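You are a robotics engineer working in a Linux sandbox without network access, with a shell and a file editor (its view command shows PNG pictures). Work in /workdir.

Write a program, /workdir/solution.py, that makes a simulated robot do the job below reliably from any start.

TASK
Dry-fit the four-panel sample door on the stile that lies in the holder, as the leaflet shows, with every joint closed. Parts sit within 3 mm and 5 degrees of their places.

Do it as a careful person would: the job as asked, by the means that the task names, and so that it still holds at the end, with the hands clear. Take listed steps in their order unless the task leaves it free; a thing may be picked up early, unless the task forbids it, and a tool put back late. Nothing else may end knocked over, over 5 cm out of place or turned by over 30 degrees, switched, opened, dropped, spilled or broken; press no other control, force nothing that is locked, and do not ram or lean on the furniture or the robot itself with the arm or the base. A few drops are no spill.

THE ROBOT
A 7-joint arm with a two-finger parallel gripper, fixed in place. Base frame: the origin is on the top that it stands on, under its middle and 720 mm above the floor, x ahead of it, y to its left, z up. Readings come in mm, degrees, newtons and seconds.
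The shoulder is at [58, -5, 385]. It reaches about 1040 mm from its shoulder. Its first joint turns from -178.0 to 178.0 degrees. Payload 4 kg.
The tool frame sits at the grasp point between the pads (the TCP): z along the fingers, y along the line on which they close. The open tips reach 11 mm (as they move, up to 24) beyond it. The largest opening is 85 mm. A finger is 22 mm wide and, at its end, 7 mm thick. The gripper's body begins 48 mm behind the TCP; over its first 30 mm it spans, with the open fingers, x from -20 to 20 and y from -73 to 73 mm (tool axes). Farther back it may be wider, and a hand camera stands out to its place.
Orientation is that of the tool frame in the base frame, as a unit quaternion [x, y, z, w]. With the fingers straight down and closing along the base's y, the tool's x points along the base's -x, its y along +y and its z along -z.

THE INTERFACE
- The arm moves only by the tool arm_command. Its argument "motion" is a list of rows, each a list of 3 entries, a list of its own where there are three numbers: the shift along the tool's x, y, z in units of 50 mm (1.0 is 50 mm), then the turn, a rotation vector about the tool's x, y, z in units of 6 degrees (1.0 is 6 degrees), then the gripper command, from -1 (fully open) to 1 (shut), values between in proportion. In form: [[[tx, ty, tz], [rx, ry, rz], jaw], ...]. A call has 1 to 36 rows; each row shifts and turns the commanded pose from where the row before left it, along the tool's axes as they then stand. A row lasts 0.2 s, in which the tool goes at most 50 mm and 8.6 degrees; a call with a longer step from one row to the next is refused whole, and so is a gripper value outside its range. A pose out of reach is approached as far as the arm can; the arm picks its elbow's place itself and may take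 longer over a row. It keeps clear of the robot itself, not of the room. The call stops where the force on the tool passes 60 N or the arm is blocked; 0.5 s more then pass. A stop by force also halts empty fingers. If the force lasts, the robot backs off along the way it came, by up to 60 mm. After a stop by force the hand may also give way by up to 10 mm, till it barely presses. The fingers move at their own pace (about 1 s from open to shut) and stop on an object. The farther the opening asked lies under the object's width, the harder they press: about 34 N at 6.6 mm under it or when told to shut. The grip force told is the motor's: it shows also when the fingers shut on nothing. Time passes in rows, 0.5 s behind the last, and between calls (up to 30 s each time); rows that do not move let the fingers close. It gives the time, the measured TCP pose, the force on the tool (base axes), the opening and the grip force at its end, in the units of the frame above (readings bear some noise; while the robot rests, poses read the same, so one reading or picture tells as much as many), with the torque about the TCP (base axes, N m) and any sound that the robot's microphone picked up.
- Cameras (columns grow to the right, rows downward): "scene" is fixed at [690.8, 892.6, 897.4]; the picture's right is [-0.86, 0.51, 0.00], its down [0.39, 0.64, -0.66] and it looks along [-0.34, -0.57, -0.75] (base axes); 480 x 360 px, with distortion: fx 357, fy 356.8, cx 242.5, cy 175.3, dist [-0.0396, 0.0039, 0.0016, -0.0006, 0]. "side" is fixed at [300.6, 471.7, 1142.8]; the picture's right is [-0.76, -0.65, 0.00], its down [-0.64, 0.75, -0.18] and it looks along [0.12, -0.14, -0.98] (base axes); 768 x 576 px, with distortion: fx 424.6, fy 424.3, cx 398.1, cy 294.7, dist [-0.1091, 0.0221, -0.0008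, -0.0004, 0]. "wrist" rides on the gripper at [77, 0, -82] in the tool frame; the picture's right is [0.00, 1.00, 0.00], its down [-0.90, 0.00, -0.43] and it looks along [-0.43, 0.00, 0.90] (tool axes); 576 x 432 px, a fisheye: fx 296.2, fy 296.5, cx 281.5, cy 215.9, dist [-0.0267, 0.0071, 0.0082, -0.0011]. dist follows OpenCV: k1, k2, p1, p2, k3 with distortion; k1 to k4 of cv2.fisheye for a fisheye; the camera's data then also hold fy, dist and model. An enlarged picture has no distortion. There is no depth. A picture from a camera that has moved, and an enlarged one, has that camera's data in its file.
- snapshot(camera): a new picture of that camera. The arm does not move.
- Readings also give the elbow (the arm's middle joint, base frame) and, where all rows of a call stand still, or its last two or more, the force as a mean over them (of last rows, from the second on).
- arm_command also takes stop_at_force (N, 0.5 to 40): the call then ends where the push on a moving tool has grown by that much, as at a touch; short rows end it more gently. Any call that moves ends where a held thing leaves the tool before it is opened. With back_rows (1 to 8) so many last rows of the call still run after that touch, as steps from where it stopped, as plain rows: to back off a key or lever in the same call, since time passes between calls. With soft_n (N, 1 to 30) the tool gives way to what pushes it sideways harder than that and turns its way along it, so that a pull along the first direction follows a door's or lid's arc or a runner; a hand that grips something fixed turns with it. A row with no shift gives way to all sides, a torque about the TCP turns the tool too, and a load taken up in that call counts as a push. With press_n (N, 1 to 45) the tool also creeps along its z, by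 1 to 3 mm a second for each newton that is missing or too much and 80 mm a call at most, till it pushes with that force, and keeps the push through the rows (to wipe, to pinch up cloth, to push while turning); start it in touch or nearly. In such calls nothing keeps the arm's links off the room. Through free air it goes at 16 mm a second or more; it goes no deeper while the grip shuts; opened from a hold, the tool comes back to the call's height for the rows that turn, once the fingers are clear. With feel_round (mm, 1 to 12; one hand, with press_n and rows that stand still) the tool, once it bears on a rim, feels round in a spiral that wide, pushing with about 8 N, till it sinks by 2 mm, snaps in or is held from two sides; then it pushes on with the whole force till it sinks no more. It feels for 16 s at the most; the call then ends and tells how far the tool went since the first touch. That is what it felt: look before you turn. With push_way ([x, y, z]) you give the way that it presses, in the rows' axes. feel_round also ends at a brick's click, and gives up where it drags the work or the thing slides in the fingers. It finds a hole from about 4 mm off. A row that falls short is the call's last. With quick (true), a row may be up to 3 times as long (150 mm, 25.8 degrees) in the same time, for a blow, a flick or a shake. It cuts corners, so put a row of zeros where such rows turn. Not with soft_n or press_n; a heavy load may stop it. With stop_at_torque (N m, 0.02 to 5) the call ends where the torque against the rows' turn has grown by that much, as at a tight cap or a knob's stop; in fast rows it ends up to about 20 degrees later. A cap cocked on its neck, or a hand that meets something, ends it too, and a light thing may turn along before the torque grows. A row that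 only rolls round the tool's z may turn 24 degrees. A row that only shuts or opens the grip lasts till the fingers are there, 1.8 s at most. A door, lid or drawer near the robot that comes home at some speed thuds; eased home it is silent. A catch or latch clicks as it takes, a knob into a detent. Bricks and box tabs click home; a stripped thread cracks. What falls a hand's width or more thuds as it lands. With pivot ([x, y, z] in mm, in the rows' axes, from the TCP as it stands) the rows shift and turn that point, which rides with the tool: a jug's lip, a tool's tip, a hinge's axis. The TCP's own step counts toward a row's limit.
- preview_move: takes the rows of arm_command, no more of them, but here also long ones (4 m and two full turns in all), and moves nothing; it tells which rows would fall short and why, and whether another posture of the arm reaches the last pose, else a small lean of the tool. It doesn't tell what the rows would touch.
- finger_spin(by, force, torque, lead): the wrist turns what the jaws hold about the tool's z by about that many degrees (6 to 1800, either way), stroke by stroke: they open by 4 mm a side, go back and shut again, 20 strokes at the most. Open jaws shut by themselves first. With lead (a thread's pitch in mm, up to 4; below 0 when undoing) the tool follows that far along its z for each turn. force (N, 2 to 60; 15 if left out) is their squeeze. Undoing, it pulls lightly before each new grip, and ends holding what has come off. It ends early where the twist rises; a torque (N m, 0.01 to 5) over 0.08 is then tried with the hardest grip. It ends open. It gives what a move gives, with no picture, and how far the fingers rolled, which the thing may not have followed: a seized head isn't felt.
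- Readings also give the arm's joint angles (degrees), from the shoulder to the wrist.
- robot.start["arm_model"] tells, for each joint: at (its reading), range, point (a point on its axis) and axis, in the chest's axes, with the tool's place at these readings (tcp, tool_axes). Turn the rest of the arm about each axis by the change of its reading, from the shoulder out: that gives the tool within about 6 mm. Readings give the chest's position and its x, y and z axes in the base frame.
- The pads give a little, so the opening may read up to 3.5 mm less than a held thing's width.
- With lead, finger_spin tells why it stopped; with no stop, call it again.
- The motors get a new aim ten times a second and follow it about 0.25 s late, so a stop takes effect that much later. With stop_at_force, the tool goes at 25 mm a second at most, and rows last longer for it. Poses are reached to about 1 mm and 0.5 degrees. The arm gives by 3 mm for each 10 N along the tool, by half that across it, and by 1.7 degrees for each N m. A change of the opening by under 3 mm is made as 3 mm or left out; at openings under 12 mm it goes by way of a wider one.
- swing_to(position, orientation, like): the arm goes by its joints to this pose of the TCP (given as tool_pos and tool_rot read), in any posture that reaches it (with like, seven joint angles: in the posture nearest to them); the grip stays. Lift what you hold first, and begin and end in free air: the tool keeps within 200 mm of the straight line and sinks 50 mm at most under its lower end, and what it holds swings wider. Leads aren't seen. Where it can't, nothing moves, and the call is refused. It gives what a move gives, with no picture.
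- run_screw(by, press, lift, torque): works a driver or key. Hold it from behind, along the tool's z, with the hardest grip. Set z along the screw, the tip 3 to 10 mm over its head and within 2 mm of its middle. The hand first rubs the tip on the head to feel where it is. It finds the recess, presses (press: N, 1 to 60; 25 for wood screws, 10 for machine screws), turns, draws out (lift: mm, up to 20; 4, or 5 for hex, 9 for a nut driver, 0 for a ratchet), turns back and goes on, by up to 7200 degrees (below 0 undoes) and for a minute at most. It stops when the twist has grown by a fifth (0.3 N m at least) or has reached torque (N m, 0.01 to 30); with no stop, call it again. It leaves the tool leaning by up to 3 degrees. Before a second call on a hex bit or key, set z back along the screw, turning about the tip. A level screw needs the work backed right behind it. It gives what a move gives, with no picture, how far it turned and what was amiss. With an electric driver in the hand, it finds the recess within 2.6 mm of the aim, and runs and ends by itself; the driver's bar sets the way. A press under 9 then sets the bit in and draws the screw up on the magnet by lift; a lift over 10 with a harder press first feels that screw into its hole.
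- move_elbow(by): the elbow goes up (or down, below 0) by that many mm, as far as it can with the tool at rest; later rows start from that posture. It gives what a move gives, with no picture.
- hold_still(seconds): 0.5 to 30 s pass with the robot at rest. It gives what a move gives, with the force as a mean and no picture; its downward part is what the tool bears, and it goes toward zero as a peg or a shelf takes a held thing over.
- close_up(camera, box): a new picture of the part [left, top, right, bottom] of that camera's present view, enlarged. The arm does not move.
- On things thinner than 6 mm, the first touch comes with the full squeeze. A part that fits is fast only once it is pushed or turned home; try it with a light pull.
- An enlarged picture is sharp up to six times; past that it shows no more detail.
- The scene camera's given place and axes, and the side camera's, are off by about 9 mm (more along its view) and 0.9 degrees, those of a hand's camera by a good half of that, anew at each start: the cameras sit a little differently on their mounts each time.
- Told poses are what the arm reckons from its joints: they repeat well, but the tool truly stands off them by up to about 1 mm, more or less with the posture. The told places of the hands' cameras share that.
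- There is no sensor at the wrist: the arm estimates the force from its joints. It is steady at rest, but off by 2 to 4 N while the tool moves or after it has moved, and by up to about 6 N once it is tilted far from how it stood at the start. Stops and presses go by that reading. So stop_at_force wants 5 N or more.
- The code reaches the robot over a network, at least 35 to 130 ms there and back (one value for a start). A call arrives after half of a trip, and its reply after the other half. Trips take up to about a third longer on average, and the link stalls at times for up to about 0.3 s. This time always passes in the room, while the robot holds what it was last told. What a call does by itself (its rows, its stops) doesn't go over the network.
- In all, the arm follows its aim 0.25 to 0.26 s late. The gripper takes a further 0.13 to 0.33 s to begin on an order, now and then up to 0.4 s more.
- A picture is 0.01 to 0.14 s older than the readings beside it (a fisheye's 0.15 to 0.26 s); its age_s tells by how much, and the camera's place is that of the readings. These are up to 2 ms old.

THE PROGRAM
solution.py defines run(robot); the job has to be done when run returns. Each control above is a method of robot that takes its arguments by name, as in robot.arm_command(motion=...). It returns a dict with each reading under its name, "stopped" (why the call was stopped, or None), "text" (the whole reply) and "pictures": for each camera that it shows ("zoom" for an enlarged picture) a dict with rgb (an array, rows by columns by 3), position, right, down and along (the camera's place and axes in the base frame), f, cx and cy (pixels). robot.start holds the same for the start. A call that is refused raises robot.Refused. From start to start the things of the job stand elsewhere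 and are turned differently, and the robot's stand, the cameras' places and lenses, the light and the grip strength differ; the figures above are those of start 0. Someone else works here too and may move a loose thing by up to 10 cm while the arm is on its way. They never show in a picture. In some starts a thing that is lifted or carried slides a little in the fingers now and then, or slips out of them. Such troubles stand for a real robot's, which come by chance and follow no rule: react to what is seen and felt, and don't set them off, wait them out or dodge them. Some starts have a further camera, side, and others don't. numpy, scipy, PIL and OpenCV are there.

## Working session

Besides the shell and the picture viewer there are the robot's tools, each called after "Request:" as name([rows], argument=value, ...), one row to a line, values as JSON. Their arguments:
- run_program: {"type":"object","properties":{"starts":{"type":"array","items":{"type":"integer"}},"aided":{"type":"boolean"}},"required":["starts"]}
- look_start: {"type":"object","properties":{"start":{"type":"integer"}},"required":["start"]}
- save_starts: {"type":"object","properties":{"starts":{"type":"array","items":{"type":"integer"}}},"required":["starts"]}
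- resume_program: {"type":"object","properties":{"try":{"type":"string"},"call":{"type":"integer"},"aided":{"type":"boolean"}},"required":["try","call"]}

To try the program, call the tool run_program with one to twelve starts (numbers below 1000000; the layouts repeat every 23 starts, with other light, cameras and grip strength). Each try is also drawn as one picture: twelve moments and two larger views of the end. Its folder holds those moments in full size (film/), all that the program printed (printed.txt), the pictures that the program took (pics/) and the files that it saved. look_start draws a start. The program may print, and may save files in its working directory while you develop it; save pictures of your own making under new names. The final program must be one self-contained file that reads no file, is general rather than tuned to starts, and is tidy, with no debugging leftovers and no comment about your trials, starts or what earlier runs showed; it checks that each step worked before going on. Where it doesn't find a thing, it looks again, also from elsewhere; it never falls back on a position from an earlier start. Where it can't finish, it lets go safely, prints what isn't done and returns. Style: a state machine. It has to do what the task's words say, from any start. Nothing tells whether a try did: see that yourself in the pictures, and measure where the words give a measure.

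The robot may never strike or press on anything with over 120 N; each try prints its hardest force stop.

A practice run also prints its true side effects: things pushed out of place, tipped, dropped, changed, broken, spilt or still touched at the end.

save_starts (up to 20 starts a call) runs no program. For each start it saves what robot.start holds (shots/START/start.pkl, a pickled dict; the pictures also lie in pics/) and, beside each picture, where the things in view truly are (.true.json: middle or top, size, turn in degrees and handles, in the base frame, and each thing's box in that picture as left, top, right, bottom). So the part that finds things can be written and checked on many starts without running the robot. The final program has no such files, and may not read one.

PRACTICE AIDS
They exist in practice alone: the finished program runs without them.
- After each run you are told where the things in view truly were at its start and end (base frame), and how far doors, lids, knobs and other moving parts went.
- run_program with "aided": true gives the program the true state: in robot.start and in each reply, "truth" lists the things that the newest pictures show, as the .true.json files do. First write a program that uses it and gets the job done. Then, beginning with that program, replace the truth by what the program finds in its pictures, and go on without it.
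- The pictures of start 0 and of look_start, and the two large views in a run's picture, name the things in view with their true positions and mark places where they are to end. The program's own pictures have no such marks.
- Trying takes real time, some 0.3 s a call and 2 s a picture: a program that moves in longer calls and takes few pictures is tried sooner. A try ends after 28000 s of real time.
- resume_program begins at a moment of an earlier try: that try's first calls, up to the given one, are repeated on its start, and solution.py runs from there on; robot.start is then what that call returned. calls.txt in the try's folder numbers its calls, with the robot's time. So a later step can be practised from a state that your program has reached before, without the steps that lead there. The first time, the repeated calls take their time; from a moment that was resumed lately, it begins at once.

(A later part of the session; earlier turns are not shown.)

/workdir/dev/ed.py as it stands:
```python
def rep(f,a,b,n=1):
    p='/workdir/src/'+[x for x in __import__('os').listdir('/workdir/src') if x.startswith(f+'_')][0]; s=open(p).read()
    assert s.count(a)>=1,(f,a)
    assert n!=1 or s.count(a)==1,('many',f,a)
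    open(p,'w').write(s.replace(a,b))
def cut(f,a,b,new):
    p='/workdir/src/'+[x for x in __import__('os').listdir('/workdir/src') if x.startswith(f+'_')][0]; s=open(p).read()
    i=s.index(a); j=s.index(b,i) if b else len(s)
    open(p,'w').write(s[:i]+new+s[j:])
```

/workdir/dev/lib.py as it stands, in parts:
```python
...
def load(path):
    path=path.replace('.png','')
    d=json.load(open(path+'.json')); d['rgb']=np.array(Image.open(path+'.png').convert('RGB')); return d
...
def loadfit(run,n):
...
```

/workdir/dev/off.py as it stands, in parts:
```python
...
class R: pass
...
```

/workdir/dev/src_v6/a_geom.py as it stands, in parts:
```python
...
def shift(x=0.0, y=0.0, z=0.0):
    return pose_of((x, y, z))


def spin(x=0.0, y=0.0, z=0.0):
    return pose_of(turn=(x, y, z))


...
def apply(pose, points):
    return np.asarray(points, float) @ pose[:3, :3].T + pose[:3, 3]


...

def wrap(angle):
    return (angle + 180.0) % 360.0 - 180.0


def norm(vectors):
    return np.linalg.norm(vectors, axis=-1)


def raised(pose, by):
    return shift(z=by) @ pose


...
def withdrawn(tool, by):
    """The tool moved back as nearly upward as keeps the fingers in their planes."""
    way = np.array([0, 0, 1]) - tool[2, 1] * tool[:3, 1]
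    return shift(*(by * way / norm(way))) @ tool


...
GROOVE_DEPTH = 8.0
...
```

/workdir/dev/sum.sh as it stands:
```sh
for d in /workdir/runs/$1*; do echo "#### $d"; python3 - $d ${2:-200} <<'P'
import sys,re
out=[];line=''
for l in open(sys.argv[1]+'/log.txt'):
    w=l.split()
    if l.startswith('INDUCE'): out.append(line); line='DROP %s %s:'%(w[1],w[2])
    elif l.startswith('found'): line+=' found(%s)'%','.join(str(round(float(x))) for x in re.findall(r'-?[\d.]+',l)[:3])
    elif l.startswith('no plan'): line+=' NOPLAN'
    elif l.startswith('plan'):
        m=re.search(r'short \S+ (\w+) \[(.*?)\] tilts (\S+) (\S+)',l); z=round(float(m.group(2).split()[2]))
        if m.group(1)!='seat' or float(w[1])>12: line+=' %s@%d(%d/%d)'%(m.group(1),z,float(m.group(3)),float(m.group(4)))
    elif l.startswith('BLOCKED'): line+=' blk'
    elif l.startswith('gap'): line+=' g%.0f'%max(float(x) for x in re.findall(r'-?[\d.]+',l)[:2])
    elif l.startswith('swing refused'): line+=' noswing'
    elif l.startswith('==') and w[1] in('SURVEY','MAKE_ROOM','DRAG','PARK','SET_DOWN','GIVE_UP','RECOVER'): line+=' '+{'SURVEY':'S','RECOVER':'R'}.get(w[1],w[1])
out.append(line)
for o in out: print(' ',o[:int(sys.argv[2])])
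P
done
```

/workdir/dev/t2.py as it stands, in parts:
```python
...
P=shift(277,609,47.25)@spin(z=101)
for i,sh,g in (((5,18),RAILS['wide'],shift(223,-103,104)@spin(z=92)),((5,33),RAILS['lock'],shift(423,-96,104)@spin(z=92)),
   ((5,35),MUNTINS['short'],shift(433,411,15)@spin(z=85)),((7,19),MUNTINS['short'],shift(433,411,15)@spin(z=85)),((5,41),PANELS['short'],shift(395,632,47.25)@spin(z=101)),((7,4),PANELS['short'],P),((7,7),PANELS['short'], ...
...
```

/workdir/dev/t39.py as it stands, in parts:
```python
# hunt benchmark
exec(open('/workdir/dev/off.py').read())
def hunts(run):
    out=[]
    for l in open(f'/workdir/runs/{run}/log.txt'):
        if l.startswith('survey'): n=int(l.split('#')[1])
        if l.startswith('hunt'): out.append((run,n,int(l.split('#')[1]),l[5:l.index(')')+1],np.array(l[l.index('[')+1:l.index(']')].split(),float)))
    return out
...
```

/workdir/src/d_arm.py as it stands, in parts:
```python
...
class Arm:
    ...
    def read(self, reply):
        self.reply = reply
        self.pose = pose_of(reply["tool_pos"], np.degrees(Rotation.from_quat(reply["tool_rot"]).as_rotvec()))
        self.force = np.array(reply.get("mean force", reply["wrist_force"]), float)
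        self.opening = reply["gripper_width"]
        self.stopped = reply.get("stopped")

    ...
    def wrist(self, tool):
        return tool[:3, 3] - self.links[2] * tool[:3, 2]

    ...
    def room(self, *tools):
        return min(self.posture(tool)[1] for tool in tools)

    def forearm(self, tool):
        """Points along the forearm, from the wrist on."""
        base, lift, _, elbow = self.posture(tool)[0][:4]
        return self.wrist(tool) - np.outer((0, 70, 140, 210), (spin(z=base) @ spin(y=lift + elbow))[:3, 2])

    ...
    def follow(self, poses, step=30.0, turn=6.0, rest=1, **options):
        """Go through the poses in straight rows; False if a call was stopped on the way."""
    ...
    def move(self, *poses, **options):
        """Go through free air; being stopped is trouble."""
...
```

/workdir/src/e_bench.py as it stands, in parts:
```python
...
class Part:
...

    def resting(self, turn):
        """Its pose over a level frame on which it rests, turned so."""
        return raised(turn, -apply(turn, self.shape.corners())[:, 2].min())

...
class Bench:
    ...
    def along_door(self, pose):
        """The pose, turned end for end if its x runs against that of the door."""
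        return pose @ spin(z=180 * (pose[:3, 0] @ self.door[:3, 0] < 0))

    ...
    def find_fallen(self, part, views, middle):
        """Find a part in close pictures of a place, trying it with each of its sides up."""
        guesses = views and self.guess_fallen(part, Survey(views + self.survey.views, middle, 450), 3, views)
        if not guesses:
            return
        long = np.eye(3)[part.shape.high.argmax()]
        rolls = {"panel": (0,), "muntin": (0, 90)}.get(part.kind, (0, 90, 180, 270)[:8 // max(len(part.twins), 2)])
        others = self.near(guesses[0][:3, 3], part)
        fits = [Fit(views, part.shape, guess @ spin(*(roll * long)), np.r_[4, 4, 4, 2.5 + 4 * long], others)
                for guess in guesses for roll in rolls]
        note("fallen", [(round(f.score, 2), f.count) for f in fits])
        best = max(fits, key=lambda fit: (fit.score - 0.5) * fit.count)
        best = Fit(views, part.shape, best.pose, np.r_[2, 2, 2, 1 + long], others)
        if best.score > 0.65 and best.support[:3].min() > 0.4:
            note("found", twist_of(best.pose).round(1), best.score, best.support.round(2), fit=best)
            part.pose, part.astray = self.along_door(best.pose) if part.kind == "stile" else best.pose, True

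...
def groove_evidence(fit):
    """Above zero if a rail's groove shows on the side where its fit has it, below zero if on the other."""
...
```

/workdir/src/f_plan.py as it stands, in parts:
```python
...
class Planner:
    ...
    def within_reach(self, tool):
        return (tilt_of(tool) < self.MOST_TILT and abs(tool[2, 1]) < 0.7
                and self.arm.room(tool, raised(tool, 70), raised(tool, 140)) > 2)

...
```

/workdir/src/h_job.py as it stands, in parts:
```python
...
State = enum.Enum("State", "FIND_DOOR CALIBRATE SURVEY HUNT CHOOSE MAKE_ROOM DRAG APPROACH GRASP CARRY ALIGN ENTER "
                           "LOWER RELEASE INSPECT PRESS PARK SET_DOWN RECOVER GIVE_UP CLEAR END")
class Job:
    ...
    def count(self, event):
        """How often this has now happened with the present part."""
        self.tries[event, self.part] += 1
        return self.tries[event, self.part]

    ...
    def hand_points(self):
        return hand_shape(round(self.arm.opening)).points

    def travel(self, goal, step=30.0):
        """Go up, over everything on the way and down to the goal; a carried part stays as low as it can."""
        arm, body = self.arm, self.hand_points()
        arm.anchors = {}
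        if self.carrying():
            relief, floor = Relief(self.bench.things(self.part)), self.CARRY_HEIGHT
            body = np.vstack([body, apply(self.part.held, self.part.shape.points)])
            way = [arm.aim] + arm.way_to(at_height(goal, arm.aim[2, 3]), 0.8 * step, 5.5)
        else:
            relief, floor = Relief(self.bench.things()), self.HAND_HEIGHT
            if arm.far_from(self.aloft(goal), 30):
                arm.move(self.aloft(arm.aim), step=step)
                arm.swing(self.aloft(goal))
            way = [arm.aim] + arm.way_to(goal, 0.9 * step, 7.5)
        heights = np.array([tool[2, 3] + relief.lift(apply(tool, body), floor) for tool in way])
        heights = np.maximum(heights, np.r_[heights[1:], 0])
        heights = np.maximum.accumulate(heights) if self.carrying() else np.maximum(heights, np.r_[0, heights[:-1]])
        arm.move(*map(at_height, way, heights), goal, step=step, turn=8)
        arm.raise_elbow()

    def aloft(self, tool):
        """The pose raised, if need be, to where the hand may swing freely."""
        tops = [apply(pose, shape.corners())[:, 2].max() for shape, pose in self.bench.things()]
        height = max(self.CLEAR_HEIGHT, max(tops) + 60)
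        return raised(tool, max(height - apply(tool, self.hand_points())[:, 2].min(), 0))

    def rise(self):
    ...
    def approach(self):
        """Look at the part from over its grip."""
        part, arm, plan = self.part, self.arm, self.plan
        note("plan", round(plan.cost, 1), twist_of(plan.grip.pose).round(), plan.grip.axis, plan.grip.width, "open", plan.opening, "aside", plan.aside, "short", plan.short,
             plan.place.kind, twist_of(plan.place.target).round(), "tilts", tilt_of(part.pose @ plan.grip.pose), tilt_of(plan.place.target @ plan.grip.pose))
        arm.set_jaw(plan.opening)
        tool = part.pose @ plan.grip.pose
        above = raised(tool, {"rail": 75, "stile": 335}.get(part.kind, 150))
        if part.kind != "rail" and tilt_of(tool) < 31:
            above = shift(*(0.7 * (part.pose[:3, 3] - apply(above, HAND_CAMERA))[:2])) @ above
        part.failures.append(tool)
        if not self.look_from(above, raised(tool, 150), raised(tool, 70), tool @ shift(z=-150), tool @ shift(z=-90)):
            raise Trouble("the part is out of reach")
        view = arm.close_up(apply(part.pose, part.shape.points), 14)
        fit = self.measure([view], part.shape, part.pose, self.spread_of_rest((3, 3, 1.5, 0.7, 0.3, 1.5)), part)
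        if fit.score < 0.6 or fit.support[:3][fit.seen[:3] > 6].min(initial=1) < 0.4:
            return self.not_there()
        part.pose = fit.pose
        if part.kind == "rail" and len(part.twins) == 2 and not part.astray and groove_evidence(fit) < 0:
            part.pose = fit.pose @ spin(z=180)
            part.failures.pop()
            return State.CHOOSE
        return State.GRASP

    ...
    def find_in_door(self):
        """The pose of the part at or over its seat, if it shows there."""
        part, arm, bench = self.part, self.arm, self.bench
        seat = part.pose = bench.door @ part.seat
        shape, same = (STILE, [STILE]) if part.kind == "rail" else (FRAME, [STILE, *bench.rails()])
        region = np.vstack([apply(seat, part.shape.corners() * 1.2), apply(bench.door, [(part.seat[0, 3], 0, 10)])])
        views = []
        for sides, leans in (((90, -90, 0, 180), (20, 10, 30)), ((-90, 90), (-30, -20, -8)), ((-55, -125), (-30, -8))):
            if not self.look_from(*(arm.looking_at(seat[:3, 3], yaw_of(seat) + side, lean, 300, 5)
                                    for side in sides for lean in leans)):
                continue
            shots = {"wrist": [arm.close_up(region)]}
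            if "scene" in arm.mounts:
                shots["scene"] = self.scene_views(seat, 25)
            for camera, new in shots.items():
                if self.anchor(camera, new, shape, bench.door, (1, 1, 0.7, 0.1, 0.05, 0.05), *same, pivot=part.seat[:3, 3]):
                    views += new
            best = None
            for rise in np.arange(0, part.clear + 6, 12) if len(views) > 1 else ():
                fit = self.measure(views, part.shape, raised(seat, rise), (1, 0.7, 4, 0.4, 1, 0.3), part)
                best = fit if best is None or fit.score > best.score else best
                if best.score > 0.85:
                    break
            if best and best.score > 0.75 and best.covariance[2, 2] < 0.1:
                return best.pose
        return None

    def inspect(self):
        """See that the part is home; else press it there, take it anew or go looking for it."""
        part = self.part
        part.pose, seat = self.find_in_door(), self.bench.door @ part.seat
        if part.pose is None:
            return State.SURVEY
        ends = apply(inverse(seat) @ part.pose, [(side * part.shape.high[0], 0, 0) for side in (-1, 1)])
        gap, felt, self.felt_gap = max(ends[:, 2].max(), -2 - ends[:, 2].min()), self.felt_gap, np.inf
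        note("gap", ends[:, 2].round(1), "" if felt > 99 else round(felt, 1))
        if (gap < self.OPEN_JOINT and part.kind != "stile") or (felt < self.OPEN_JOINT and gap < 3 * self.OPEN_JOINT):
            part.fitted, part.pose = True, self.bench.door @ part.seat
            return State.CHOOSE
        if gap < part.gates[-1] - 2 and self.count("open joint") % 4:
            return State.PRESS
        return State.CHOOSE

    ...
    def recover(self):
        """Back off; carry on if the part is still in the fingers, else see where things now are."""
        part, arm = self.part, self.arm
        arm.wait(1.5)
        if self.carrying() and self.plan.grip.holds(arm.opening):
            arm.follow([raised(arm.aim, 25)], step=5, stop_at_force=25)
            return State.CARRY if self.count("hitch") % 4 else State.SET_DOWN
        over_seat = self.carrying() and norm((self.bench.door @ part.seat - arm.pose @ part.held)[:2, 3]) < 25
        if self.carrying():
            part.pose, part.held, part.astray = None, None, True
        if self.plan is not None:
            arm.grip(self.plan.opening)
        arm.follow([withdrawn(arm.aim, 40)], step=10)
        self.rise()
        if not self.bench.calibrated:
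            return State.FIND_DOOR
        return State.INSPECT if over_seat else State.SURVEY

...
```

Request:
run_program(starts=[29,30,31,32], aided=true)

```text
start 29: the program ran to its end; ended at 2190 s after 1017 calls; force stops 0; side effects: none; picture: runs/031_start29/film.png
truly, at the start (base frame, mm): door stile middle [365.0, 259.0, 20.0], turned 92.0 degrees; wide door rail middle [204.0, -123.0, 104.0], turned 111.0 degrees; lock rail middle [390.0, -50.0, 104.0], turned 111.0 degrees; narrow door rail middle [297.0, -87.0, 104.0], turned 111.0 degrees; short raised panel middle [332.0, 587.0, 47.0], turned 82.0 degrees; short raised panel middle [213.0, 604.0, 47.0], turned 82.0 degrees; short muntin middle [429.0, 444.0, 15.0], turned 80.0 degrees; long raised panel middle [272.0, 595.0, 47.0], turned 82.0 degrees; long raised panel middle [153.0, 613.0, 47.0], turned 82.0 degrees; long muntin middle [425.0, 206.0, 15.0], turned 84.0 degrees; door stile middle [265.0, 270.0, 32.0], turned 90.0 degrees; leaflet middle [-41.0, 554.0, 133.0], turned 95.0 degrees; panel stand middle [243.0, 600.0, 10.0], turned 82.0 degrees
truly, at the end (base frame, mm): door stile middle [266.0, 270.0, 212.0], turned 90.0 degrees; wide door rail middle [265.0, 100.0, 122.0], turned 90.0 degrees; lock rail middle [266.0, 255.0, 122.0], turned 90.0 degrees; narrow door rail middle [266.0, 451.0, 122.0], turned 90.0 degrees; short raised panel middle [265.0, 180.0, 164.0], turned -90.0 degrees; short raised panel middle [266.0, 181.0, 79.0], turned -90.0 degrees; short muntin middle [266.0, 180.0, 122.0], turned 90.0 degrees; long raised panel middle [266.0, 356.0, 164.0], turned 90.0 degrees; long raised panel middle [266.0, 356.0, 79.0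], turned -90.0 degrees; long muntin middle [266.0, 356.0, 122.0], turned 90.0 degrees; door stile middle [265.0, 270.0, 32.0], turned 90.0 degrees
CARRY: the arm stopped short: INDUCED DROP at row 0
CARRY: the arm stopped short: INDUCED DROP at row 0
CARRY: the arm stopped short: INDUCED DROP at row 6
CARRY: the arm stopped short: INDUCED DROP at row 0
The door is fitted, with every joint closed.

start 30: the program ran to its end; ended at 1513 s after 939 calls; force stops 0; side effects: none; picture: runs/031_start30/film.png
truly, at the start (base frame, mm): door stile middle [388.0, -142.0, 20.0], turned 45.0 degrees; wide door rail middle [-54.0, -225.0, 104.0], turned 59.0 degrees; lock rail middle [117.0, -330.0, 104.0], turned 59.0 degrees; narrow door rail middle [31.0, -278.0, 104.0], turned 59.0 degrees; short raised panel middle [624.0, 156.0, 47.0], turned 68.0 degrees; short raised panel middle [513.0, 202.0, 47.0], turned 68.0 degrees; short muntin middle [530.0, -84.0, 15.0], turned 35.0 degrees; long raised panel middle [569.0, 179.0, 47.0], turned 68.0 degrees; long raised panel middle [458.0, 224.0, 47.0], turned 68.0 degrees; long muntin middle [369.0, -231.0, 15.0], turned 47.0 degrees; door stile middle [308.0, -67.0, 32.0], turned 45.0 degrees; panel stand middle [541.0, 190.0, 10.0], turned 68.0 degrees
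truly, at the end (base frame, mm): door stile middle [388.0, -142.0, 20.0], turned 45.0 degrees; wide door rail middle [188.0, -187.0, 122.0], turned 45.0 degrees; lock rail middle [298.0, -77.0, 122.0], turned 45.0 degrees; narrow door rail middle [436.0, 60.0, 122.0], turned -135.0 degrees; short raised panel middle [623.0, 156.0, 47.0], turned 67.0 degrees; short raised panel middle [245.0, -130.0, 79.0], turned 45.0 degrees; short muntin middle [530.0, -84.0, 15.0], turned 35.0 degrees; long raised panel middle [568.0, 179.0, 47.0], turned 67.0 degrees; long raised panel middle [-81.0, -443.0, 35.0], turned 45.0 degrees; long muntin middle [369.0, -231.0, 15.0], turned 47.0 degrees; door stile middle [308.0, -67.0, 32.0], turned 45.0 degrees; rail block middle [31.0, -278.0, 17.0], turned 59.0 degrees
CARRY: the arm stopped short: INDUCED DROP at row 2
CARRY: the arm stopped short: INDUCED DROP at row 2
CARRY: the arm stopped short: INDUCED DROP at row 2
Not done, still to fit: long panel (step 3), short muntin (step 4), long muntin (step 4), short panel (step 5), long panel (step 5), top stile (step 6).

start 31: the program ran to its end; ended at 1983 s after 973 calls; force stops 0; side effects: none; picture: runs/031_start31/film.png
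truly, at the start (base frame, mm): door stile middle [357.0, 260.0, 20.0], turned 89.0 degrees; wide door rail middle [189.0, -48.0, 104.0], turned 91.0 degrees; lock rail middle [389.0, -45.0, 104.0], turned 91.0 degrees; narrow door rail middle [289.0, -46.0, 104.0], turned 91.0 degrees; short raised panel middle [346.0, 654.0, 47.0], turned 87.0 degrees; short raised panel middle [226.0, 661.0, 47.0], turned 87.0 degrees; short muntin middle [429.0, 420.0, 15.0], turned 74.0 degrees; long raised panel middle [286.0, 658.0, 47.0], turned 87.0 degrees; long raised panel middle [166.0, 665.0, 47.0], turned 87.0 degrees; long muntin middle [430.0, 237.0, 15.0], turned 93.0 degrees; door stile middle [265.0, 270.0, 32.0], turned 90.0 degrees
truly, at the end (base frame, mm): door stile middle [266.0, 270.0, 212.0], turned 90.0 degrees; wide door rail middle [266.0, 100.0, 122.0], turned 90.0 degrees; lock rail middle [265.0, 256.0, 122.0], turned 90.0 degrees; narrow door rail middle [265.0, 451.0, 122.0], turned 90.0 degrees; short raised panel middle [266.0, 181.0, 164.0], turned 90.0 degrees; short raised panel middle [265.0, 181.0, 79.0], turned -90.0 degrees; short muntin middle [265.0, 181.0, 122.0], turned 90.0 degrees; long raised panel middle [265.0, 356.0, 79.0], turned -90.0 degrees; long raised panel middle [265.0, 356.0, 164.0], turned -90.0 degrees; long muntin middle [265.0, 356.0, 122.0], turned 90.0 degrees; door stile middle [265.0, 270.0, 32.0], turned 90.0 degrees
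CARRY: the arm stopped short: INDUCED DROP at row 6
GRASP: the arm stopped short: None
RECOVER: the arm stopped short: None
RECOVER: the arm stopped short: None
RECOVER: the arm stopped short: None
RECOVER: the arm stopped short: None
RECOVER: the arm stopped short: None
RECOVER: the arm stopped short: None
RECOVER: the arm stopped short: None
RECOVER: the arm stopped short: None
RECOVER: the arm stopped short: None
RECOVER: the arm stopped short: None
GRASP: the arm stopped short: None
RECOVER: the arm stopped short: None
RECOVER: the arm stopped short: None
RECOVER: the arm stopped short: None
RECOVER: the arm stopped short: None
RECOVER: the arm stopped short: None
RECOVER: the arm stopped short: None
RECOVER: the arm stopped short: None
RECOVER: the arm stopped short: None
RECOVER: the arm stopped short: None
RECOVER: the arm stopped short: None
RECOVER: the arm stopped short: None
CARRY: the arm stopped short: INDUCED DROP at row 6
GRASP: the hand met something on its way down
RECOVER: the arm stopped short: None
CARRY: the arm stopped short: INDUCED DROP at row 1
CARRY: the arm stopped short: stopped in row 3: the held thing left the tool; the commanded pose is now the measured one
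The door is fitted, with every joint closed.

start 32: the program ran to its end; ended at 1316 s after 687 calls; force stops 0; side effects: none; picture: runs/031_start32/film.png
truly, at the start (base frame, mm): door stile middle [363.0, 268.0, 20.0], turned 94.0 degrees; wide door rail middle [171.0, -198.0, 104.0], turned 117.0 degrees; lock rail middle [350.0, -107.0, 104.0], turned 117.0 degrees; narrow door rail middle [261.0, -153.0, 104.0], turned 117.0 degrees; short raised panel middle [394.0, 585.0, 47.0], turned 78.0 degrees; short raised panel middle [277.0, 611.0, 47.0], turned 78.0 degrees; short muntin middle [427.0, 344.0, 15.0], turned 92.0 degrees; long raised panel middle [335.0, 598.0, 47.0], turned 78.0 degrees; long raised panel middle [218.0, 623.0, 47.0], turned 78.0 degrees; long muntin middle [424.0, 153.0, 15.0], turned 86.0 degrees; door stile middle [265.0, 220.0, 32.0], turned 90.0 degrees; leaflet middle [14.0, 532.0, 133.0], turned 91.0 degrees; panel stand middle [306.0, 604.0, 10.0], turned 78.0 degrees
truly, at the end (base frame, mm): door stile middle [265.0, 221.0, 212.0], turned 90.0 degrees; wide door rail middle [265.0, 50.0, 122.0], turned 90.0 degrees; lock rail middle [265.0, 206.0, 122.0], turned 90.0 degrees; narrow door rail middle [265.0, 401.0, 122.0], turned 90.0 degrees; short raised panel middle [265.0, 130.0, 164.0], turned -90.0 degrees; short raised panel middle [265.0, 131.0, 79.0], turned -90.0 degrees; short muntin middle [265.0, 131.0, 122.0], turned 90.0 degrees; long raised panel middle [265.0, 306.0, 164.0], turned 90.0 degrees; long raised panel middle [265.0, 306.0, 79.0], turned -90.0 degrees; long muntin middle [265.0, 306.0, 122.0], turned 90.0 degrees; door stile middle [265.0, 220.0, 32.0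], turned 90.0 degrees
CARRY: the arm stopped short: INDUCED DROP at row 6
CARRY: the arm stopped short: INDUCED DROP at row 1
CARRY: the arm stopped short: INDUCED DROP at row 2
CARRY: the arm stopped short: INDUCED DROP at row 2
The door is fitted, with every joint closed.
```

```bash
cd /workdir; sh dev/sum.sh 031 330; grep -n "^==\|^plan\|^swing\|^elbow" runs/031_start31/log.txt | sed 's/  */ /g; s/\(\.[0-9]\)[0-9]*/\1/g; s/ (step .)//' | cut -c1-150 | grep -B9 -A3 "RECOVER" | sed -n 14,62p
```

```text
#### /workdir/runs/031_start29
   S g-1 g-1 g-1 seat@79(15/14) g0 seat@79(30/29)
  DROP long panel: R S found(301,595,33) found(342,586,46) NOPLAN seat@79(30/29) g0 g0 g0
  DROP short panel: R S S found(325,601,36) S slot@68(30/60) spot@35(45/45) g1 S found(291,597,28) spot@8(6/0)
  DROP long panel: R S found(275,619,28) slot@94(45/44) slot@47(35/54) S found(312,590,92) spot@35(37/55) g0
  DROP top stile: R S found(357,261,20) g1 g1
#### /workdir/runs/031_start30
   S
  DROP narrow rail: R S found(135,-255,36) spot@13(38/19) seat@122(44/44) g-1 g-1 g-1 seat@79(15/14)
  DROP short panel: R S found(506,160,46) slot@46(15/0) seat@79(14/14) g0 seat@79(29/29)
  DROP long panel: R S found(438,175,48) seat@79(22/29) blk blk blk blk blk blk blk blk blk blk blk PARK seat@79(29/29) blk blk blk blk blk blk blk blk blk blk blk PARK seat@79(29/29) blk blk blk blk blk blk GIVE_UP
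#### /workdir/runs/031_start31
   S g0 g-0 g-1 seat@79(15/15)
  DROP short panel: R S found(261,578,37) S found(293,658,47) seat@79(42/10) R R R R R R R R R R R S seat@79(41/10) R R R R R R R R R R R R S slot@44(43/0) seat@79(15/15) g2 seat@79(15/0) g0 g34 g-0 g-0 S found(335,655,43)
  DROP short panel: R S found(322,551,8) slot@63(29/59) R R S NOPLAN
  DROP long panel: R S found(170,673,47) spot@8(19/20) slot@67(45/45) slot@45(35/55) R S found(348,261,20) found(341,655,50) g0 g1 g4 g4
#### /workdir/runs/031_start32
   noswing S
  DROP narrow rail: R S found(331,73,19) spot@13(26/14) seat@122(44/45) g-2 g-2 g-2 seat@79(15/15)
  DROP short panel: R S found(270,592,55) seat@79(14/15) g0 seat@79(30/30)
  DROP long panel: R S found(217,611,55) seat@79(29/30) g0 g0
  DROP long muntin: R S found(405,172,15) spot@15(14/15) g0 g0 g0 g4 g2
--
225:== SURVEY short panel 457.6 [73.2, 45.0, -3.4, 54.5, 5.4, 81.1, 82.6]
226:swing [-95.2 -3.1 0. 119.6 -24.2 79.7 128.5] [-90.4, -3.2, 4.8, 119.7, -23.9, 79.8, 128.3] None [-0.1 -0.2 -0.1 0.1 0.0 0.0]
227:swing [ 29.3 -5.3 0. 121.5 -23.5 80.7 130.2] [25.6, -5.3, -3.1, 121.5, -23.6, 81.0, 131.1] None [-0.2 -0.1 0.2 -0.0 -0.0 -0.0]
228:swing [ 74.7 2.2 0. 102.4 -0.0 73.2 0.2 ] [67.8, 2.7, -7.1, 102.1, 0.4, 73.4, -0.2] None [ 0.1 0.2 0.3 -0.0 -0.1 0.1]
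238:== HUNT short panel 499.5 [76.8, 25.5, -5.6, 75.1, 2.7, 67.6, -1.7]
244:== CHOOSE short panel 512.1 [68.8, 26.6, -1.7, 94.0, 1.2, 34.1, -0.7]
245:== APPROACH short panel 512.1 [68.8, 26.6, -1.7, 94.0, 1.2, 34.1, -0.7]
246:plan 40.1 [ 27. 0. 27. 179. -0. 16.] 1 16.0 open 32.0 aside 0 short 24 seat [265. 180. 79. -0. -0. -90.] tilts 42.0 10.0
248:== GRASP short panel 526.1 [56.1, 79.7, 13.3, 29.3, -42.2, 103.3, -128.2]
249:== RECOVER short panel 527.4 [51.7, 90.3, 12.4, 3.6, -44.0, 114.7, -137.4]
250:== RECOVER short panel 532.7 [51.8, 84.8, 11.4, 5.7, -43.6, 117.6, -139.1]
251:== RECOVER short panel 538.2 [51.0, 84.0, -5.2, 5.7, -27.9, 117.5, -140.8]
252:== RECOVER short panel 543.8 [50.2, 83.3, -24.4, 5.8, -9.7, 117.6, -142.5]
253:== RECOVER short panel 548.9 [49.2, 81.7, -41.3, 7.4, 6.0, 117.6, -144.4]
254:== RECOVER short panel 553.8 [48.0, 78.9, -41.5, 10.6, 5.2, 116.6, -145.7]
255:== RECOVER short panel 558.7 [48.0, 77.6, -41.4, 10.4, 5.1, 117.4, -146.2]
256:== RECOVER short panel 563.6 [47.1, 75.3, -41.7, 12.5, 4.4, 117.0, -147.3]
257:== RECOVER short panel 568.5 [46.4, 73.7, -41.9, 14.1, 3.9, 116.4, -148.0]
258:== RECOVER short panel 573.4 [46.4, 72.9, -42.0, 13.1, 3.6, 117.6, -148.4]
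259:== RECOVER short panel 578.3 [46.0, 71.3, -42.0, 14.3, 3.3, 117.1, -149.1]
260:== SURVEY short panel 583.5 [45.9, 68.7, -35.8, 14.3, -3.4, 118.0, -149.4]
261:swing [-5.2 3.8 0. 98.7 0.0 85.5 0.2] [-7.5, 4.1, -2.3, 98.4, 0.4, 85.7, -0.1] None [ 0.3 0.1 0.0 -0.1 -0.2 0.1]
262:swing [28.1 4.6 0. 99.9 -0.0 73.4 0.1] [26.4, 4.8, -2.0, 99.8, 0.5, 73.4, -0.3] None [ 0.4 -0.3 0.4 -0.2 0.0 0.1]
273:== CHOOSE short panel 603.2 [51.1, 33.1, -11.3, 63.1, 6.6, 72.5, -4.0]
274:== APPROACH short panel 603.2 [51.1, 33.1, -11.3, 63.1, 6.6, 72.5, -4.0]
275:plan 40.0 [ 27. 0. 27. 179. -0. 16.] 1 16.0 open 32.0 aside 0 short 24 seat [265. 180. 79. -0. -0. -90.] tilts 41.9 10.0
277:== GRASP short panel 618.7 [53.8, 79.5, 3.3, 29.4, -33.2, 101.4, -130.6]
278:== RECOVER short panel 619.9 [51.3, 91.0, 2.8, 2.1, -34.8, 115.2, -138.3]
279:== RECOVER short panel 625.0 [51.4, 86.1, 2.8, 4.4, -35.5, 117.4, -139.8]
280:== RECOVER short panel 630.3 [51.0, 84.8, -3.8, 4.9, -29.3, 117.8, -140.4]
281:== RECOVER short panel 635.8 [50.6, 84.4, -18.8, 4.2, -15.0, 118.4, -141.8]
282:== RECOVER short panel 641.1 [49.4, 82.9, -39.0, 6.6, 3.9, 117.5, -144.0]
283:== RECOVER short panel 646.0 [48.6, 80.1, -38.9, 9.6, 3.6, 116.7, -144.8]
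284:== RECOVER short panel 650.9 [47.9, 78.0, -39.2, 11.1, 3.0, 116.6, -145.9]
285:== RECOVER short panel 655.8 [47.6, 76.6, -39.3, 11.1, 2.6, 117.3, -146.3]
286:== RECOVER short panel 660.7 [47.4, 75.4, -39.5, 11.4, 2.2, 117.9, -147.3]
287:== RECOVER short panel 665.6 [47.0, 74.2, -39.6, 11.9, 1.9, 118.0, -147.5]
288:== RECOVER short panel 670.5 [46.5, 72.7, -39.8, 12.7, 1.4, 117.9, -148.3]
289:== RECOVER short panel 675.6 [45.6, 70.8, -39.9, 15.4, 1.2, 116.5, -148.9]
290:== SURVEY short panel 680.8 [45.1, 68.7, -40.2, 15.3, 0.2, 117.3, -150.0]
291:swing [ 9.1 -3.7 0. 120.1 -24.0 79.9 129. ] [4.6, -3.4, -4.1, 119.9, -24.1, 80.3, 129.2] None [0.0 0.3 0.2 0.1 0.0 0.2]
292:swing [61.8 5.8 0. 96.4 0.0 85.7 0.2] [60.5, 5.9, -1.1, 96.4, -0.1, 85.8, 0.5] None [ 0.1 -0.5 0.2 0.3 -0.1 0.0]
--
622:swing [ 2.1 2.3 0. 114.1 25.5 77.9 -124.8] [4.8, 2.4, 3.0, 114.2, 25.5, 77.8, -124.3] None [-0.5 -0. 0.5 -0.0 0.0 -0.1]
623:swing [ -4.1 2.0 0. 114.4 -25.4 78.0 125.0] [-5.1, 2.3, -0.8, 114.3, -25.2, 78.3, 125.1] None [-0.4 0.1 0.1 0.2 -0.0 0.0]
624:swing [ 47.6 2.5 0. 102.1 -0.0 73.2 0.2 ] [39.5, 2.7, -8.2, 102.2, 0.3, 73.0, 0.3] None [ 0.0 -0.1 0.5 0.0 0.2 -0.2]
631:== HUNT short panel 1150.4 [64.6, 47.0, -14.6, 37.9, 11.4, 84.2, -4.4]
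637:== CHOOSE short panel 1162.3 [57.7, 29.9, -13.9, 93.8, 13.6, 32.9, -11.1]
```

```bash
cd /workdir; n=$(grep -n "^found" runs/031_start30/log.txt | tail -1 | cut -d: -f1); sed -n "$n,+42p" runs/031_start30/log.txt | sed 's/  */ /g; s/\(\.[0-9][0-9]\)[0-9]*/\1/g; s/ (step .)//; s/sup .*score/score/' | cut -c1-170; grep "BLOCKED\|higher end" runs/031_start30/log.txt | tail -28 | sed 's/  */ /g' | cut -c1-100 | awk 'NR%3==0'
```

```text
found [ 437.5 175.2 48.5 7.7 5.3 -114.3] 0.77 [0.92 0.74 0.77 0.69 0.83 0.8 ] #94
== CHOOSE long panel 880.4 [32.4, 21.6, -2.3, 98.0, 4.5, 61.2, 78.7]
== APPROACH long panel 880.4 [32.4, 21.6, -2.3, 98.0, 4.5, 61.2, 78.7]
plan 15.2 [ 33. 0. 24. 174. -0. 47.] 1 16.0 open 32.0 aside 0 short 0 seat [ 368. -7. 79. 0. -0. -135.] tilts 22.14 29.99
swing [ 34.39 32.86 0. 75.86 11.02 90.59 -150.58] [36.4, 32.8, 3.5, 76.0, 9.7, 90.2, -149.2] None [-0.74 -0.23 0.1 0.22 0.06 0.09]
 fit [ 0.18 0.19 0.76 0.39 0.06 -0.03] score 0.94 #95
== GRASP long panel 910.5 [35.6, 41.4, 2.5, 87.1, 10.0, 70.9, -152.7]
 fit [-0.3 -0.46 0.38 0. -0.06 0.02] score 0.96 #96
opening 16.1 force [-0.13 0.07 2.11] off [ 0.6 1.12 -0.3 -0.31 -0.08 -0.09]
 fit [-0.41 -1.05 0.89 0.87 0.04 0.34] score 0.92 #97
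 in hand [-0.75 0.15 0.29 1.18 -0.04 0.42]
== CARRY long panel 920.6 [33.1, 49.0, 3.3, 100.1, 12.8, 50.1, -154.9]
== ALIGN long panel 924.5 [19.8, 23.6, 13.1, 107.7, 12.3, 74.5, -147.4]
 fit [ 0.08 -0.27 -0.46 -0.1 -0.25 -0.07] score 0.88 #98
 in hand [-0.66 -0.11 -0.18 1.09 -0.29 0.35]
 fit [ 0.5 0.16 -1.03 -0.06 -0.02 0.01] score 0.97 #99
 fit [-0.11 -0.38 -0.2 -0. -0.02 0.03] score 0.94 #100
 fit [ 0.28 0.58 1.05 0.02 0.16 -0.03] score 0.89 #101
 fit [ 0.24 -0.14 -1.81 -0.11 -0.17 0.07] score 0.93 #102
 in hand [-0.15 0.35 -0.92 1. -0.3 0.39]
 steer [ 0. 0. 184.3] [-0.96 -0.28 0.2 0.39 0.33 -0.16] [0.3 0.3 1.6]
== ENTER long panel 927.3 [18.3, 24.4, 11.0, 108.3, 12.8, 73.1, -148.6]
 steer [ 0. 0. 156.] [-0.25 0.25 -0.36 0.12 0.05 -0.08] [-0.5 0.1 0.7]
 steer [ 0. 0. 153.5] [ 0.74 -0.43 0.1 0. -0.02 -0.22] [-1.1 0.2 1. ]
 steer [ 0. 0. 151.] [-0.18 0.18 0.04 0.12 0.05 -0.08] [-1.3 0.6 0.4]
 steer [ 0. 0. 150.1] [ 0.02 0.19 0. -0.02 -0.01 -0.11] [-1.2 0.6 0.6]
 steer [ 0. 0. 147.2] [ 0.26 0.12 -0.49 0.06 -0.17 -0.2 ] [-2. 0.1 1.9]
 steer [ 0. 0. 144.4] [ 0.43 0.01 -0.65 0.02 -0.27 -0.21] [-2.1 -0. 2.8]
 fit [-0.03 0.27 2.14 -0.76 0.63 -0.39] score 0.88 #103
 fit [-0.1 -0.06 -0.67 -0.04 0.74 0.05] score 0.93 #104
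 in hand [-0.29 0.54 0.55 0.2 1.07 0.06]
 higher end 0.87 [ -1.4 -0.29 146.53 -0.82 1.63 -0.14]
BLOCKED at [ -1.4 -0.29 146.53 -0.82 1.63 -0.14] 148.0 [-2.11 -0.04 2.79]
== ALIGN long panel 939.5 [19.0, 23.3, 11.8, 108.0, 12.7, 74.2, -148.4]
 fit [-0.07 -0.57 -0.01 0.08 -0.02 -0.05] score 0.88 #105
 in hand [-0.36 -0.03 0.54 0.28 1.05 0. ]
 fit [ 0.11 0.4 -1.12 -0.06 -0.02 0.01] score 0.97 #106
 fit [-0.03 -0.43 -0.13 -0.01 -0.01 0.03] score 0.93 #107
 fit [-0.03 0.57 1.4 -0.08 0.13 -0. ] score 0.91 #108
 fit [ 0.31 -0.08 -1.53 -0.09 -0.11 0.05] score 0.94 #109
 in hand [-0.09 0.45 0.41 0.11 1.07 0.05]
 steer [ 0. 0. 184.3] [-0.31 -0.16 -1.1 0.14 -0.29 0.27] [-1.3 1.3 -0.1]
 steer [ 0. 0. 184.3] [-0.66 0.43 -0.67 0.47 0.12 -0.28] [-1.4 0.9 -0.3]
BLOCKED at [ -1.39 -1.2 146.09 0.03 1.77 -0.02] 148.0 [-0.86 -0.79 2.54]
 higher end 0.99 [ -2.44 -0.38 146.69 0.07 1.61 0.03]
BLOCKED at [ -1.5 -0.07 146.51 0.04 1.49 -0.1 ] 148.0 [-0.59 -0.47 2.79]
 higher end 1.24 [ -0.46 0.3 146.72 -0.06 1.75 0.21]
BLOCKED at [ -5.27 0.28 149.63 0.08 3.34 -0.08] 148.0 [-0.59 -1.37 4.96]
BLOCKED at [ -1.31 -0. 145.88 0.75 1.9 0.08] 148.0 [-1.04 -1.51 3.9 ]
 higher end 0.59 [ -1.52 0.89 145.89 0.09 1.88 0.03]
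BLOCKED at [ -1.52 -0.88 146.43 -0.11 1.66 0.05] 148.0 [-1.42 -0.66 3.68]
 higher end 0.89 [ -2.42 0.19 146.72 0.22 1.51 -0.06]
```

```bash
cd /workdir; for s in 31 32; do tail -32 runs/031_start$s/log.txt | sed 's/  */ /g; s/\(\.[0-9][0-9]\)[0-9]*/\1/g; s/ (step .)//; s/sup .*score/score/' | grep -v "^swing\|^elbow" | cut -c1-110 | tail -22; done
```

```text
== RELEASE top stile 1895.3 [60.5, 28.1, 0.5, 108.8, 8.9, 56.5, -155.7]
== INSPECT top stile 1899.9 [60.6, 22.4, 0.6, 104.1, 8.1, 66.7, -154.1]
 fit [ 0. 0. 0. 0. 0. -0.] score 0.0 #300
 fit [ 0.51 0.08 -0.55 0. -0.01 0.05] score 0.87 #301
 fit [ 0.88 -0.86 0.83 -0.8 -0.24 -0.02] score 0.95 #302
 fit [ 0.89 -0.78 -2.3 -0.09 -0.01 0.03] score 0.84 #303
 fit [ 0.51 0.1 -0.58 -0. -0.01 0.05] score 0.91 #304
 fit [ 2.94 -1.84 3.1 -0.48 -0.3 -0.07] score 0.9 #305
gap [2. 4.2] 
== PRESS top stile 1930.1 [29.7, 36.6, 1.0, 68.8, -14.6, 101.2, -28.0]
felt -170.0 -0.27 12.00 [0.3 1.3 1.9] stopped in row 6: the force on the tool changed by as much as was asked;
felt 180.0 -0.21 0.0 [-0.5 1.1 3. ] stopped in row 8: the force on the tool changed by as much as was asked; t
== INSPECT top stile 1959.6 [63.6, 31.0, -3.0, 85.6, 2.2, 63.3, 22.8]
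 fit [ 0. 0. 0. 0. 0. -0.] score 0.0 #306
 fit [ 0.54 0.07 -0.52 0. -0.01 0.05] score 0.87 #307
 fit [ 0.82 -0.82 0.64 -0.75 -0.23 -0.01] score 0.95 #308
 fit [ 0.84 -0.9 -2.16 -0.11 -0.01 0.03] score 0.83 #309
 fit [ 0.54 0.08 -0.56 -0. -0.01 0.05] score 0.9 #310
 fit [ 2.96 -1.87 3.1 -0.4 -0.26 -0.06] score 0.89 #311
gap [2.1 4.1] -0.2
== CHOOSE top stile 1981.0 [29.2, 36.2, 0.3, 69.4, -14.6, 100.6, -28.3]
== CLEAR top stile 1981.0 [29.2, 36.2, 0.3, 69.4, -14.6, 100.6, -28.3]
== RELEASE top stile 1226.6 [61.1, 23.3, 5.1, 117.7, 9.7, 51.2, -153.3]
== INSPECT top stile 1231.3 [61.4, 16.8, 5.0, 112.8, 9.1, 62.5, -151.7]
 fit [ 0. 0. 0. -0. 0. 0.] score 0.0 #187
 fit [ 0.75 -0.24 -0.31 0.07 -0.01 0.05] score 0.79 #188
 fit [-0.37 -0.17 -0.67 0.58 0.1 -0.02] score 0.99 #189
 fit [ 1.16 -0.25 -1.92 -0.06 -0.01 0.07] score 0.89 #190
 fit [ 0.72 -0.38 -0.18 0. -0.02 0.07] score 0.76 #191
 fit [ 1.8 -2.86 3.58 0.84 -0.21 -0.27] score 0.92 #192
gap [2.8 4.3] 
== PRESS top stile 1261.7 [24.0, 33.3, -0.5, 74.7, -11.9, 99.3, -23.8]
felt -170.0 -0.00 23.99 [-1.9 0.5 4.8] stopped in row 8: the force on the tool changed by as much as was asked
felt 180.0 -0.00 0.0 [-1.5 -0.7 2.9] stopped in row 8: the force on the tool changed by as much as was asked; 
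== INSPECT top stile 1292.4 [60.3, 25.7, -3.1, 94.8, 2.1, 59.4, 26.1]
 fit [ 0. 0. 0. -0. 0. 0.] score 0.0 #193
 fit [ 0.75 -0.18 -0.22 0.06 -0.01 0.05] score 0.78 #194
 fit [-0.36 -0.23 -0.87 0.57 0.12 -0.01] score 0.99 #195
 fit [ 0.93 0.3 -0.7 -0.01 -0. 0.05] score 0.93 #196
 fit [ 0.75 -0.36 -0.2 -0. -0.01 0.06] score 0.77 #197
 fit [ 1.05 -1.94 1.9 0.76 -0.12 -0.18] score 0.92 #198
gap [1.4 2.4] -0.0
== CHOOSE top stile 1314.0 [24.3, 33.4, 0.1, 74.6, -12.2, 99.5, -23.2]
== CLEAR top stile 1314.0 [24.3, 33.4, 0.1, 74.6, -12.2, 99.5, -23.2]
```

```bash
cd /workdir; cat > dev/t43.py <<'E'
exec(open('/workdir/dev/off.py').read())
import re
for run in sys.argv[1:]:
    L=open(f'/workdir/runs/{run}/log.txt').read().split('\n'); out={}
    for l in L:
        if l.startswith('=='): state=l.split()[1]
        if l.startswith('INDUCE') and 'rail' in l: out.setdefault(l.split()[1],[]).append('DROP')
        if (l.startswith('   fit') or l.startswith('found')) and state in ('APPROACH','GRASP','INSPECT','HUNT'):
            n=int(l.split('#')[1]); raw=pickle.load(open(f'/workdir/runs/{run}/fit{n:03d}.pkl','rb'))
            if raw['shape'] not in("RAILS['wide']","RAILS['narrow']"): continue
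            d=loadfit(run,n); f=R(); f.__dict__.update(d)
            ev=[]
            for v in d['views']:
                f.views=[v]; ev.append(round(groove_evidence(f),1))
            out.setdefault(raw['shape'][7:-2],[]).append(state[0]+str([float(e) for e in ev]).replace(', ',' '))
    for k,v in out.items(): print(run,k,' '.join(v))
E
python3 dev/t43.py 031_start30 031_start32 031_start29 029_start25 029_start27 029_start30 028_start24 028_start25 028_start27 028_start29 2>&1 | cut -c1-260
```

```text
031_start30 narrow A[10.8] G[10.3] G[0.9] DROP H[-0.2 -3.9 -9.8] A[-11.6] G[-8.9] G[0.0] A[0.0] G[0.0] G[0.0] I[-5.9 -72.4]
031_start30 wide A[10.7] G[10.8] G[4.1] I[7.1 79.5]
031_start32 narrow A[9.9] G[8.8] G[1.3] DROP H[53.9 0.0 60.3] A[0.0] G[0.0] G[0.0] A[4.1] G[5.2] G[15.4] I[6.8 10.6]
031_start32 wide A[12.1] G[11.3] G[3.3] I[1.5 97.3]
031_start29 narrow A[9.8] G[9.6] G[-0.4] I[7.0 4.7]
031_start29 wide A[11.0] G[10.2] G[5.4] I[14.6 102.1]
029_start25 narrow A[10.4] G[10.4] G[4.4] I[6.5 8.2]
029_start25 wide A[11.2] G[10.2] G[4.7] DROP H[6.3 10.8] A[10.9] G[9.9] G[5.2] I[5.7 90.6]
029_start27 narrow A[10.4] G[9.6] G[5.5] DROP H[4.0 11.6 4.8] A[9.1] G[11.0] G[5.7] I[6.5 7.4]
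029_start27 wide A[11.8] G[10.6] G[1.0] I[18.1 96.3]
029_start30 narrow A[10.6] G[10.1] G[1.1] I[5.1 6.4]
029_start30 wide A[11.3] G[10.4] G[3.7] DROP H[9.3 10.1] A[11.5] G[10.5] G[3.7] I[6.2 103.5]
028_start24 narrow A[10.6] G[9.9] G[2.8] DROP H[7.7 80.0 7.0] A[9.3] G[9.7] G[2.0] I[6.8 12.5]
028_start24 lock DROP
028_start24 wide H[-0.7 25.1 11.8]
028_start25 narrow A[9.7] G[9.3] G[4.7] DROP H[19.0 1.1 -6.5] A[4.6] G[4.6] G[0.0] A[0.0] G[0.0] G[0.0] H[0.0 0.0 -0.1 1.7] A[0.0] G[0.0] G[0.0] I[7.0 9.3]
028_start25 lock DROP
028_start27 narrow A[8.5] G[9.4] G[5.3] DROP H[0.0 -6.0 -0.2] A[0.0] G[0.0] G[0.0] A[4.1] G[4.7] G[9.6] G[9.6] G[9.7] G[9.6] G[2.6] G[1.6] G[0.6] G[2.8] G[0.7] A[5.3] G[4.6] G[10.5] I[8.2 6.0]
028_start27 wide A[11.9] G[11.8] G[-0.0] I[17.8 96.5]
028_start29 narrow A[10.0] G[9.2] G[-0.8] DROP H[17.6 88.9 67.7 91.1] A[87.1] G[89.0] G[5.5] A[90.1] G[92.1] G[5.8] H[72.0 84.0 6.4] A[10.5] G[9.1] G[5.3]
```

```bash
cd /workdir; cat > /tmp/e1.py <<'E'
exec(open('/workdir/dev/ed.py').read())
rep('e','''    def resting(self, turn):''','''    def pose_in(self, fit):
        """Its pose by a fit; a rail with one groove is turned round if that shows on its other side."""
        one_sided = self.size in ("wide", "narrow")
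        return fit.pose @ spin(z=180 * (one_sided and groove_evidence(fit) < -2))

    def resting(self, turn):''')
rep('e','''            part.pose, part.astray = self.along_door(best.pose) if part.kind == "stile" else best.pose, True''',
'''            part.pose, part.astray = self.along_door(best.pose) if part.kind == "stile" else part.pose_in(best), True''')
rep('h','''        part.pose = fit.pose
        if part.kind == "rail" and len(part.twins) == 2 and not part.astray and groove_evidence(fit) < 0:
            part.pose = fit.pose @ spin(z=180)
            part.failures.pop()
''','''        part.pose = fit.pose
        if opposed(part.pose_in(fit), fit.pose) and self.count("turned round") % 3:
            part.pose = fit.pose @ spin(z=180)
            part.failures.pop()
''')
rep('h','''                return best.pose
''','''                return part.pose_in(best)
''')
rep('h','''        if (gap < self.OPEN_JOINT and part.kind != "stile") or (felt < self.OPEN_JOINT and gap < 3 * self.OPEN_JOINT):
''','''        if opposed(part.pose, seat):
            return State.CHOOSE
        if (gap < self.OPEN_JOINT and part.kind != "stile") or (felt < self.OPEN_JOINT and gap < GROOVE_DEPTH):
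''')
rep('e','''        return pose @ spin(z=180 * (pose[:3, 0] @ self.door[:3, 0] < 0))''','''        return pose @ spin(z=180 * opposed(pose, self.door))''')
rep('a','''def wrap(angle):''','''def opposed(a, b):
    """Whether the x axes of two poses run against each other."""
    return a[:3, 0] @ b[:3, 0] < 0


def wrap(angle):''')
rep('f','''self.arm.room(tool, raised(tool, 70), raised(tool, 140)) > 2)''','''self.arm.room(tool, withdrawn(tool, 60), raised(tool, 140)) > 2)''')
rep('d','''    def forearm(self, tool):''','''    def drawn_in(self, tool):
        """The pose, moved toward the base if the arm would have to stretch for it."""
        offset = self.wrist(tool) - self.shoulder
        most = np.sqrt(max((0.975 * self.links[:2].sum()) ** 2 - offset[2] ** 2, 0))
        return shift(*offset[:2] * min(most / norm(offset[:2]) - 1, 0)) @ tool

    def forearm(self, tool):''')
rep('h','''        return raised(tool, max(height - apply(tool, self.hand_points())[:, 2].min(), 0))
''','''        return self.arm.drawn_in(raised(tool, max(height - apply(tool, self.hand_points())[:, 2].min(), 0)))
''')
rep('h','''        arm.move(*map(at_height, way, heights), goal, step=step, turn=8)''','''        arm.move(*map(arm.drawn_in, map(at_height, way, heights)), goal, step=step, turn=8)''')
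rep('h','''        arm.follow([withdrawn(arm.aim, 40)], step=10)
''','''        arm.follow([arm.drawn_in(withdrawn(arm.aim, 40))], step=10)
''')
E
python3 /tmp/e1.py; python3 -c "
import numpy as np
for e in (20,22,24,26): print(e,np.sqrt(421**2+314**2+2*421*314*np.cos(np.radians(e)))/735)"
n=$(grep -n "^found \[ *32[12]" runs/031_start31/log.txt | tail -1 | cut -d: -f1); sed -n "$n,+16p" runs/031_start31/log.txt | sed 's/  */ /g; s/\(\.[0-9]\)[0-9]*/\1/g; s/ (step .)//; s/sup .*score/score/' | cut -c1-170
```

```text
20 0.9851321526490123
22 0.9820201242075264
24 0.9786157802251041
26 0.9749202291070828
found [321.9 551.2 8. 90.1 -1.4 -0.1] 0.7 [0.7 0.8 0.6 0.7 0.6 0.8] #220
== CHOOSE short panel 1256.6 [70.0, 47.1, -1.8, 55.8, 4.6, 77.4, 82.6]
== APPROACH short panel 1256.6 [70.0, 47.1, -1.8, 55.8, 4.6, 77.4, 82.6]
plan 67.5 [ 33. 13. 0. -30. -110. 110.] 2 70.5 open 85.0 aside -4 short 0.0 slot [338. 656. 63. 67. -71. 66.] tilts 29.1 59.6
 fit [ 1.3 0.7 -0.0 -0.2 -0.1 -0.6 ] score 0.9 #221
== GRASP short panel 1290.4 [46.9, 72.5, -17.7, 32.3, -7.0, 92.9, 124.9]
 fit [-0.5 -1.8 0.8 -0.0 0.0 -0.1] score 0.9 #222
== RECOVER short panel 1295.5 [46.9, 85.6, -15.1, 29.1, -8.3, 84.2, 130.8]
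== RECOVER short panel 1303.6 [49.1, 72.1, -30.7, 6.4, 3.0, 118.5, 117.0]
== SURVEY short panel 1309.0 [48.4, 69.5, -31.1, 8.6, 2.6, 118.1, 116.0]
swing [-5.2 3.8 0. 98.7 0.0 85.5 0.2] [-1.6, 3.8, 4.0, 98.7, 0.0, 85.6, 0.6] None [ 0.0 -0.2 -0.4 -0.2 -0.0 0.0]
swing [28.1 4.6 0. 99.9 -0.0 73.4 0.1] [24.5, 4.7, -3.8, 99.9, 0.3, 73.2, -0.1] None [ 0.6 -0.2 0.6 0.0 0.2 0.1]
survey #223
still there short panel 0.8 1557
place [(0.9, array([0.9, 1. ])), (0.9, array([0.9, 1. ])), (0.9, array([0.9, 1. ])), (0.9, array([0.9, 1. ]))]
place [(0.8, array([0.9, 0.8])), (0.8, array([0.9, 0.8])), (0.8, array([0.9, 0.8])), (0.8, array([0.8, 0.8]))]
slots [[0.4, 0.3, 0.3, 0.8]]
```

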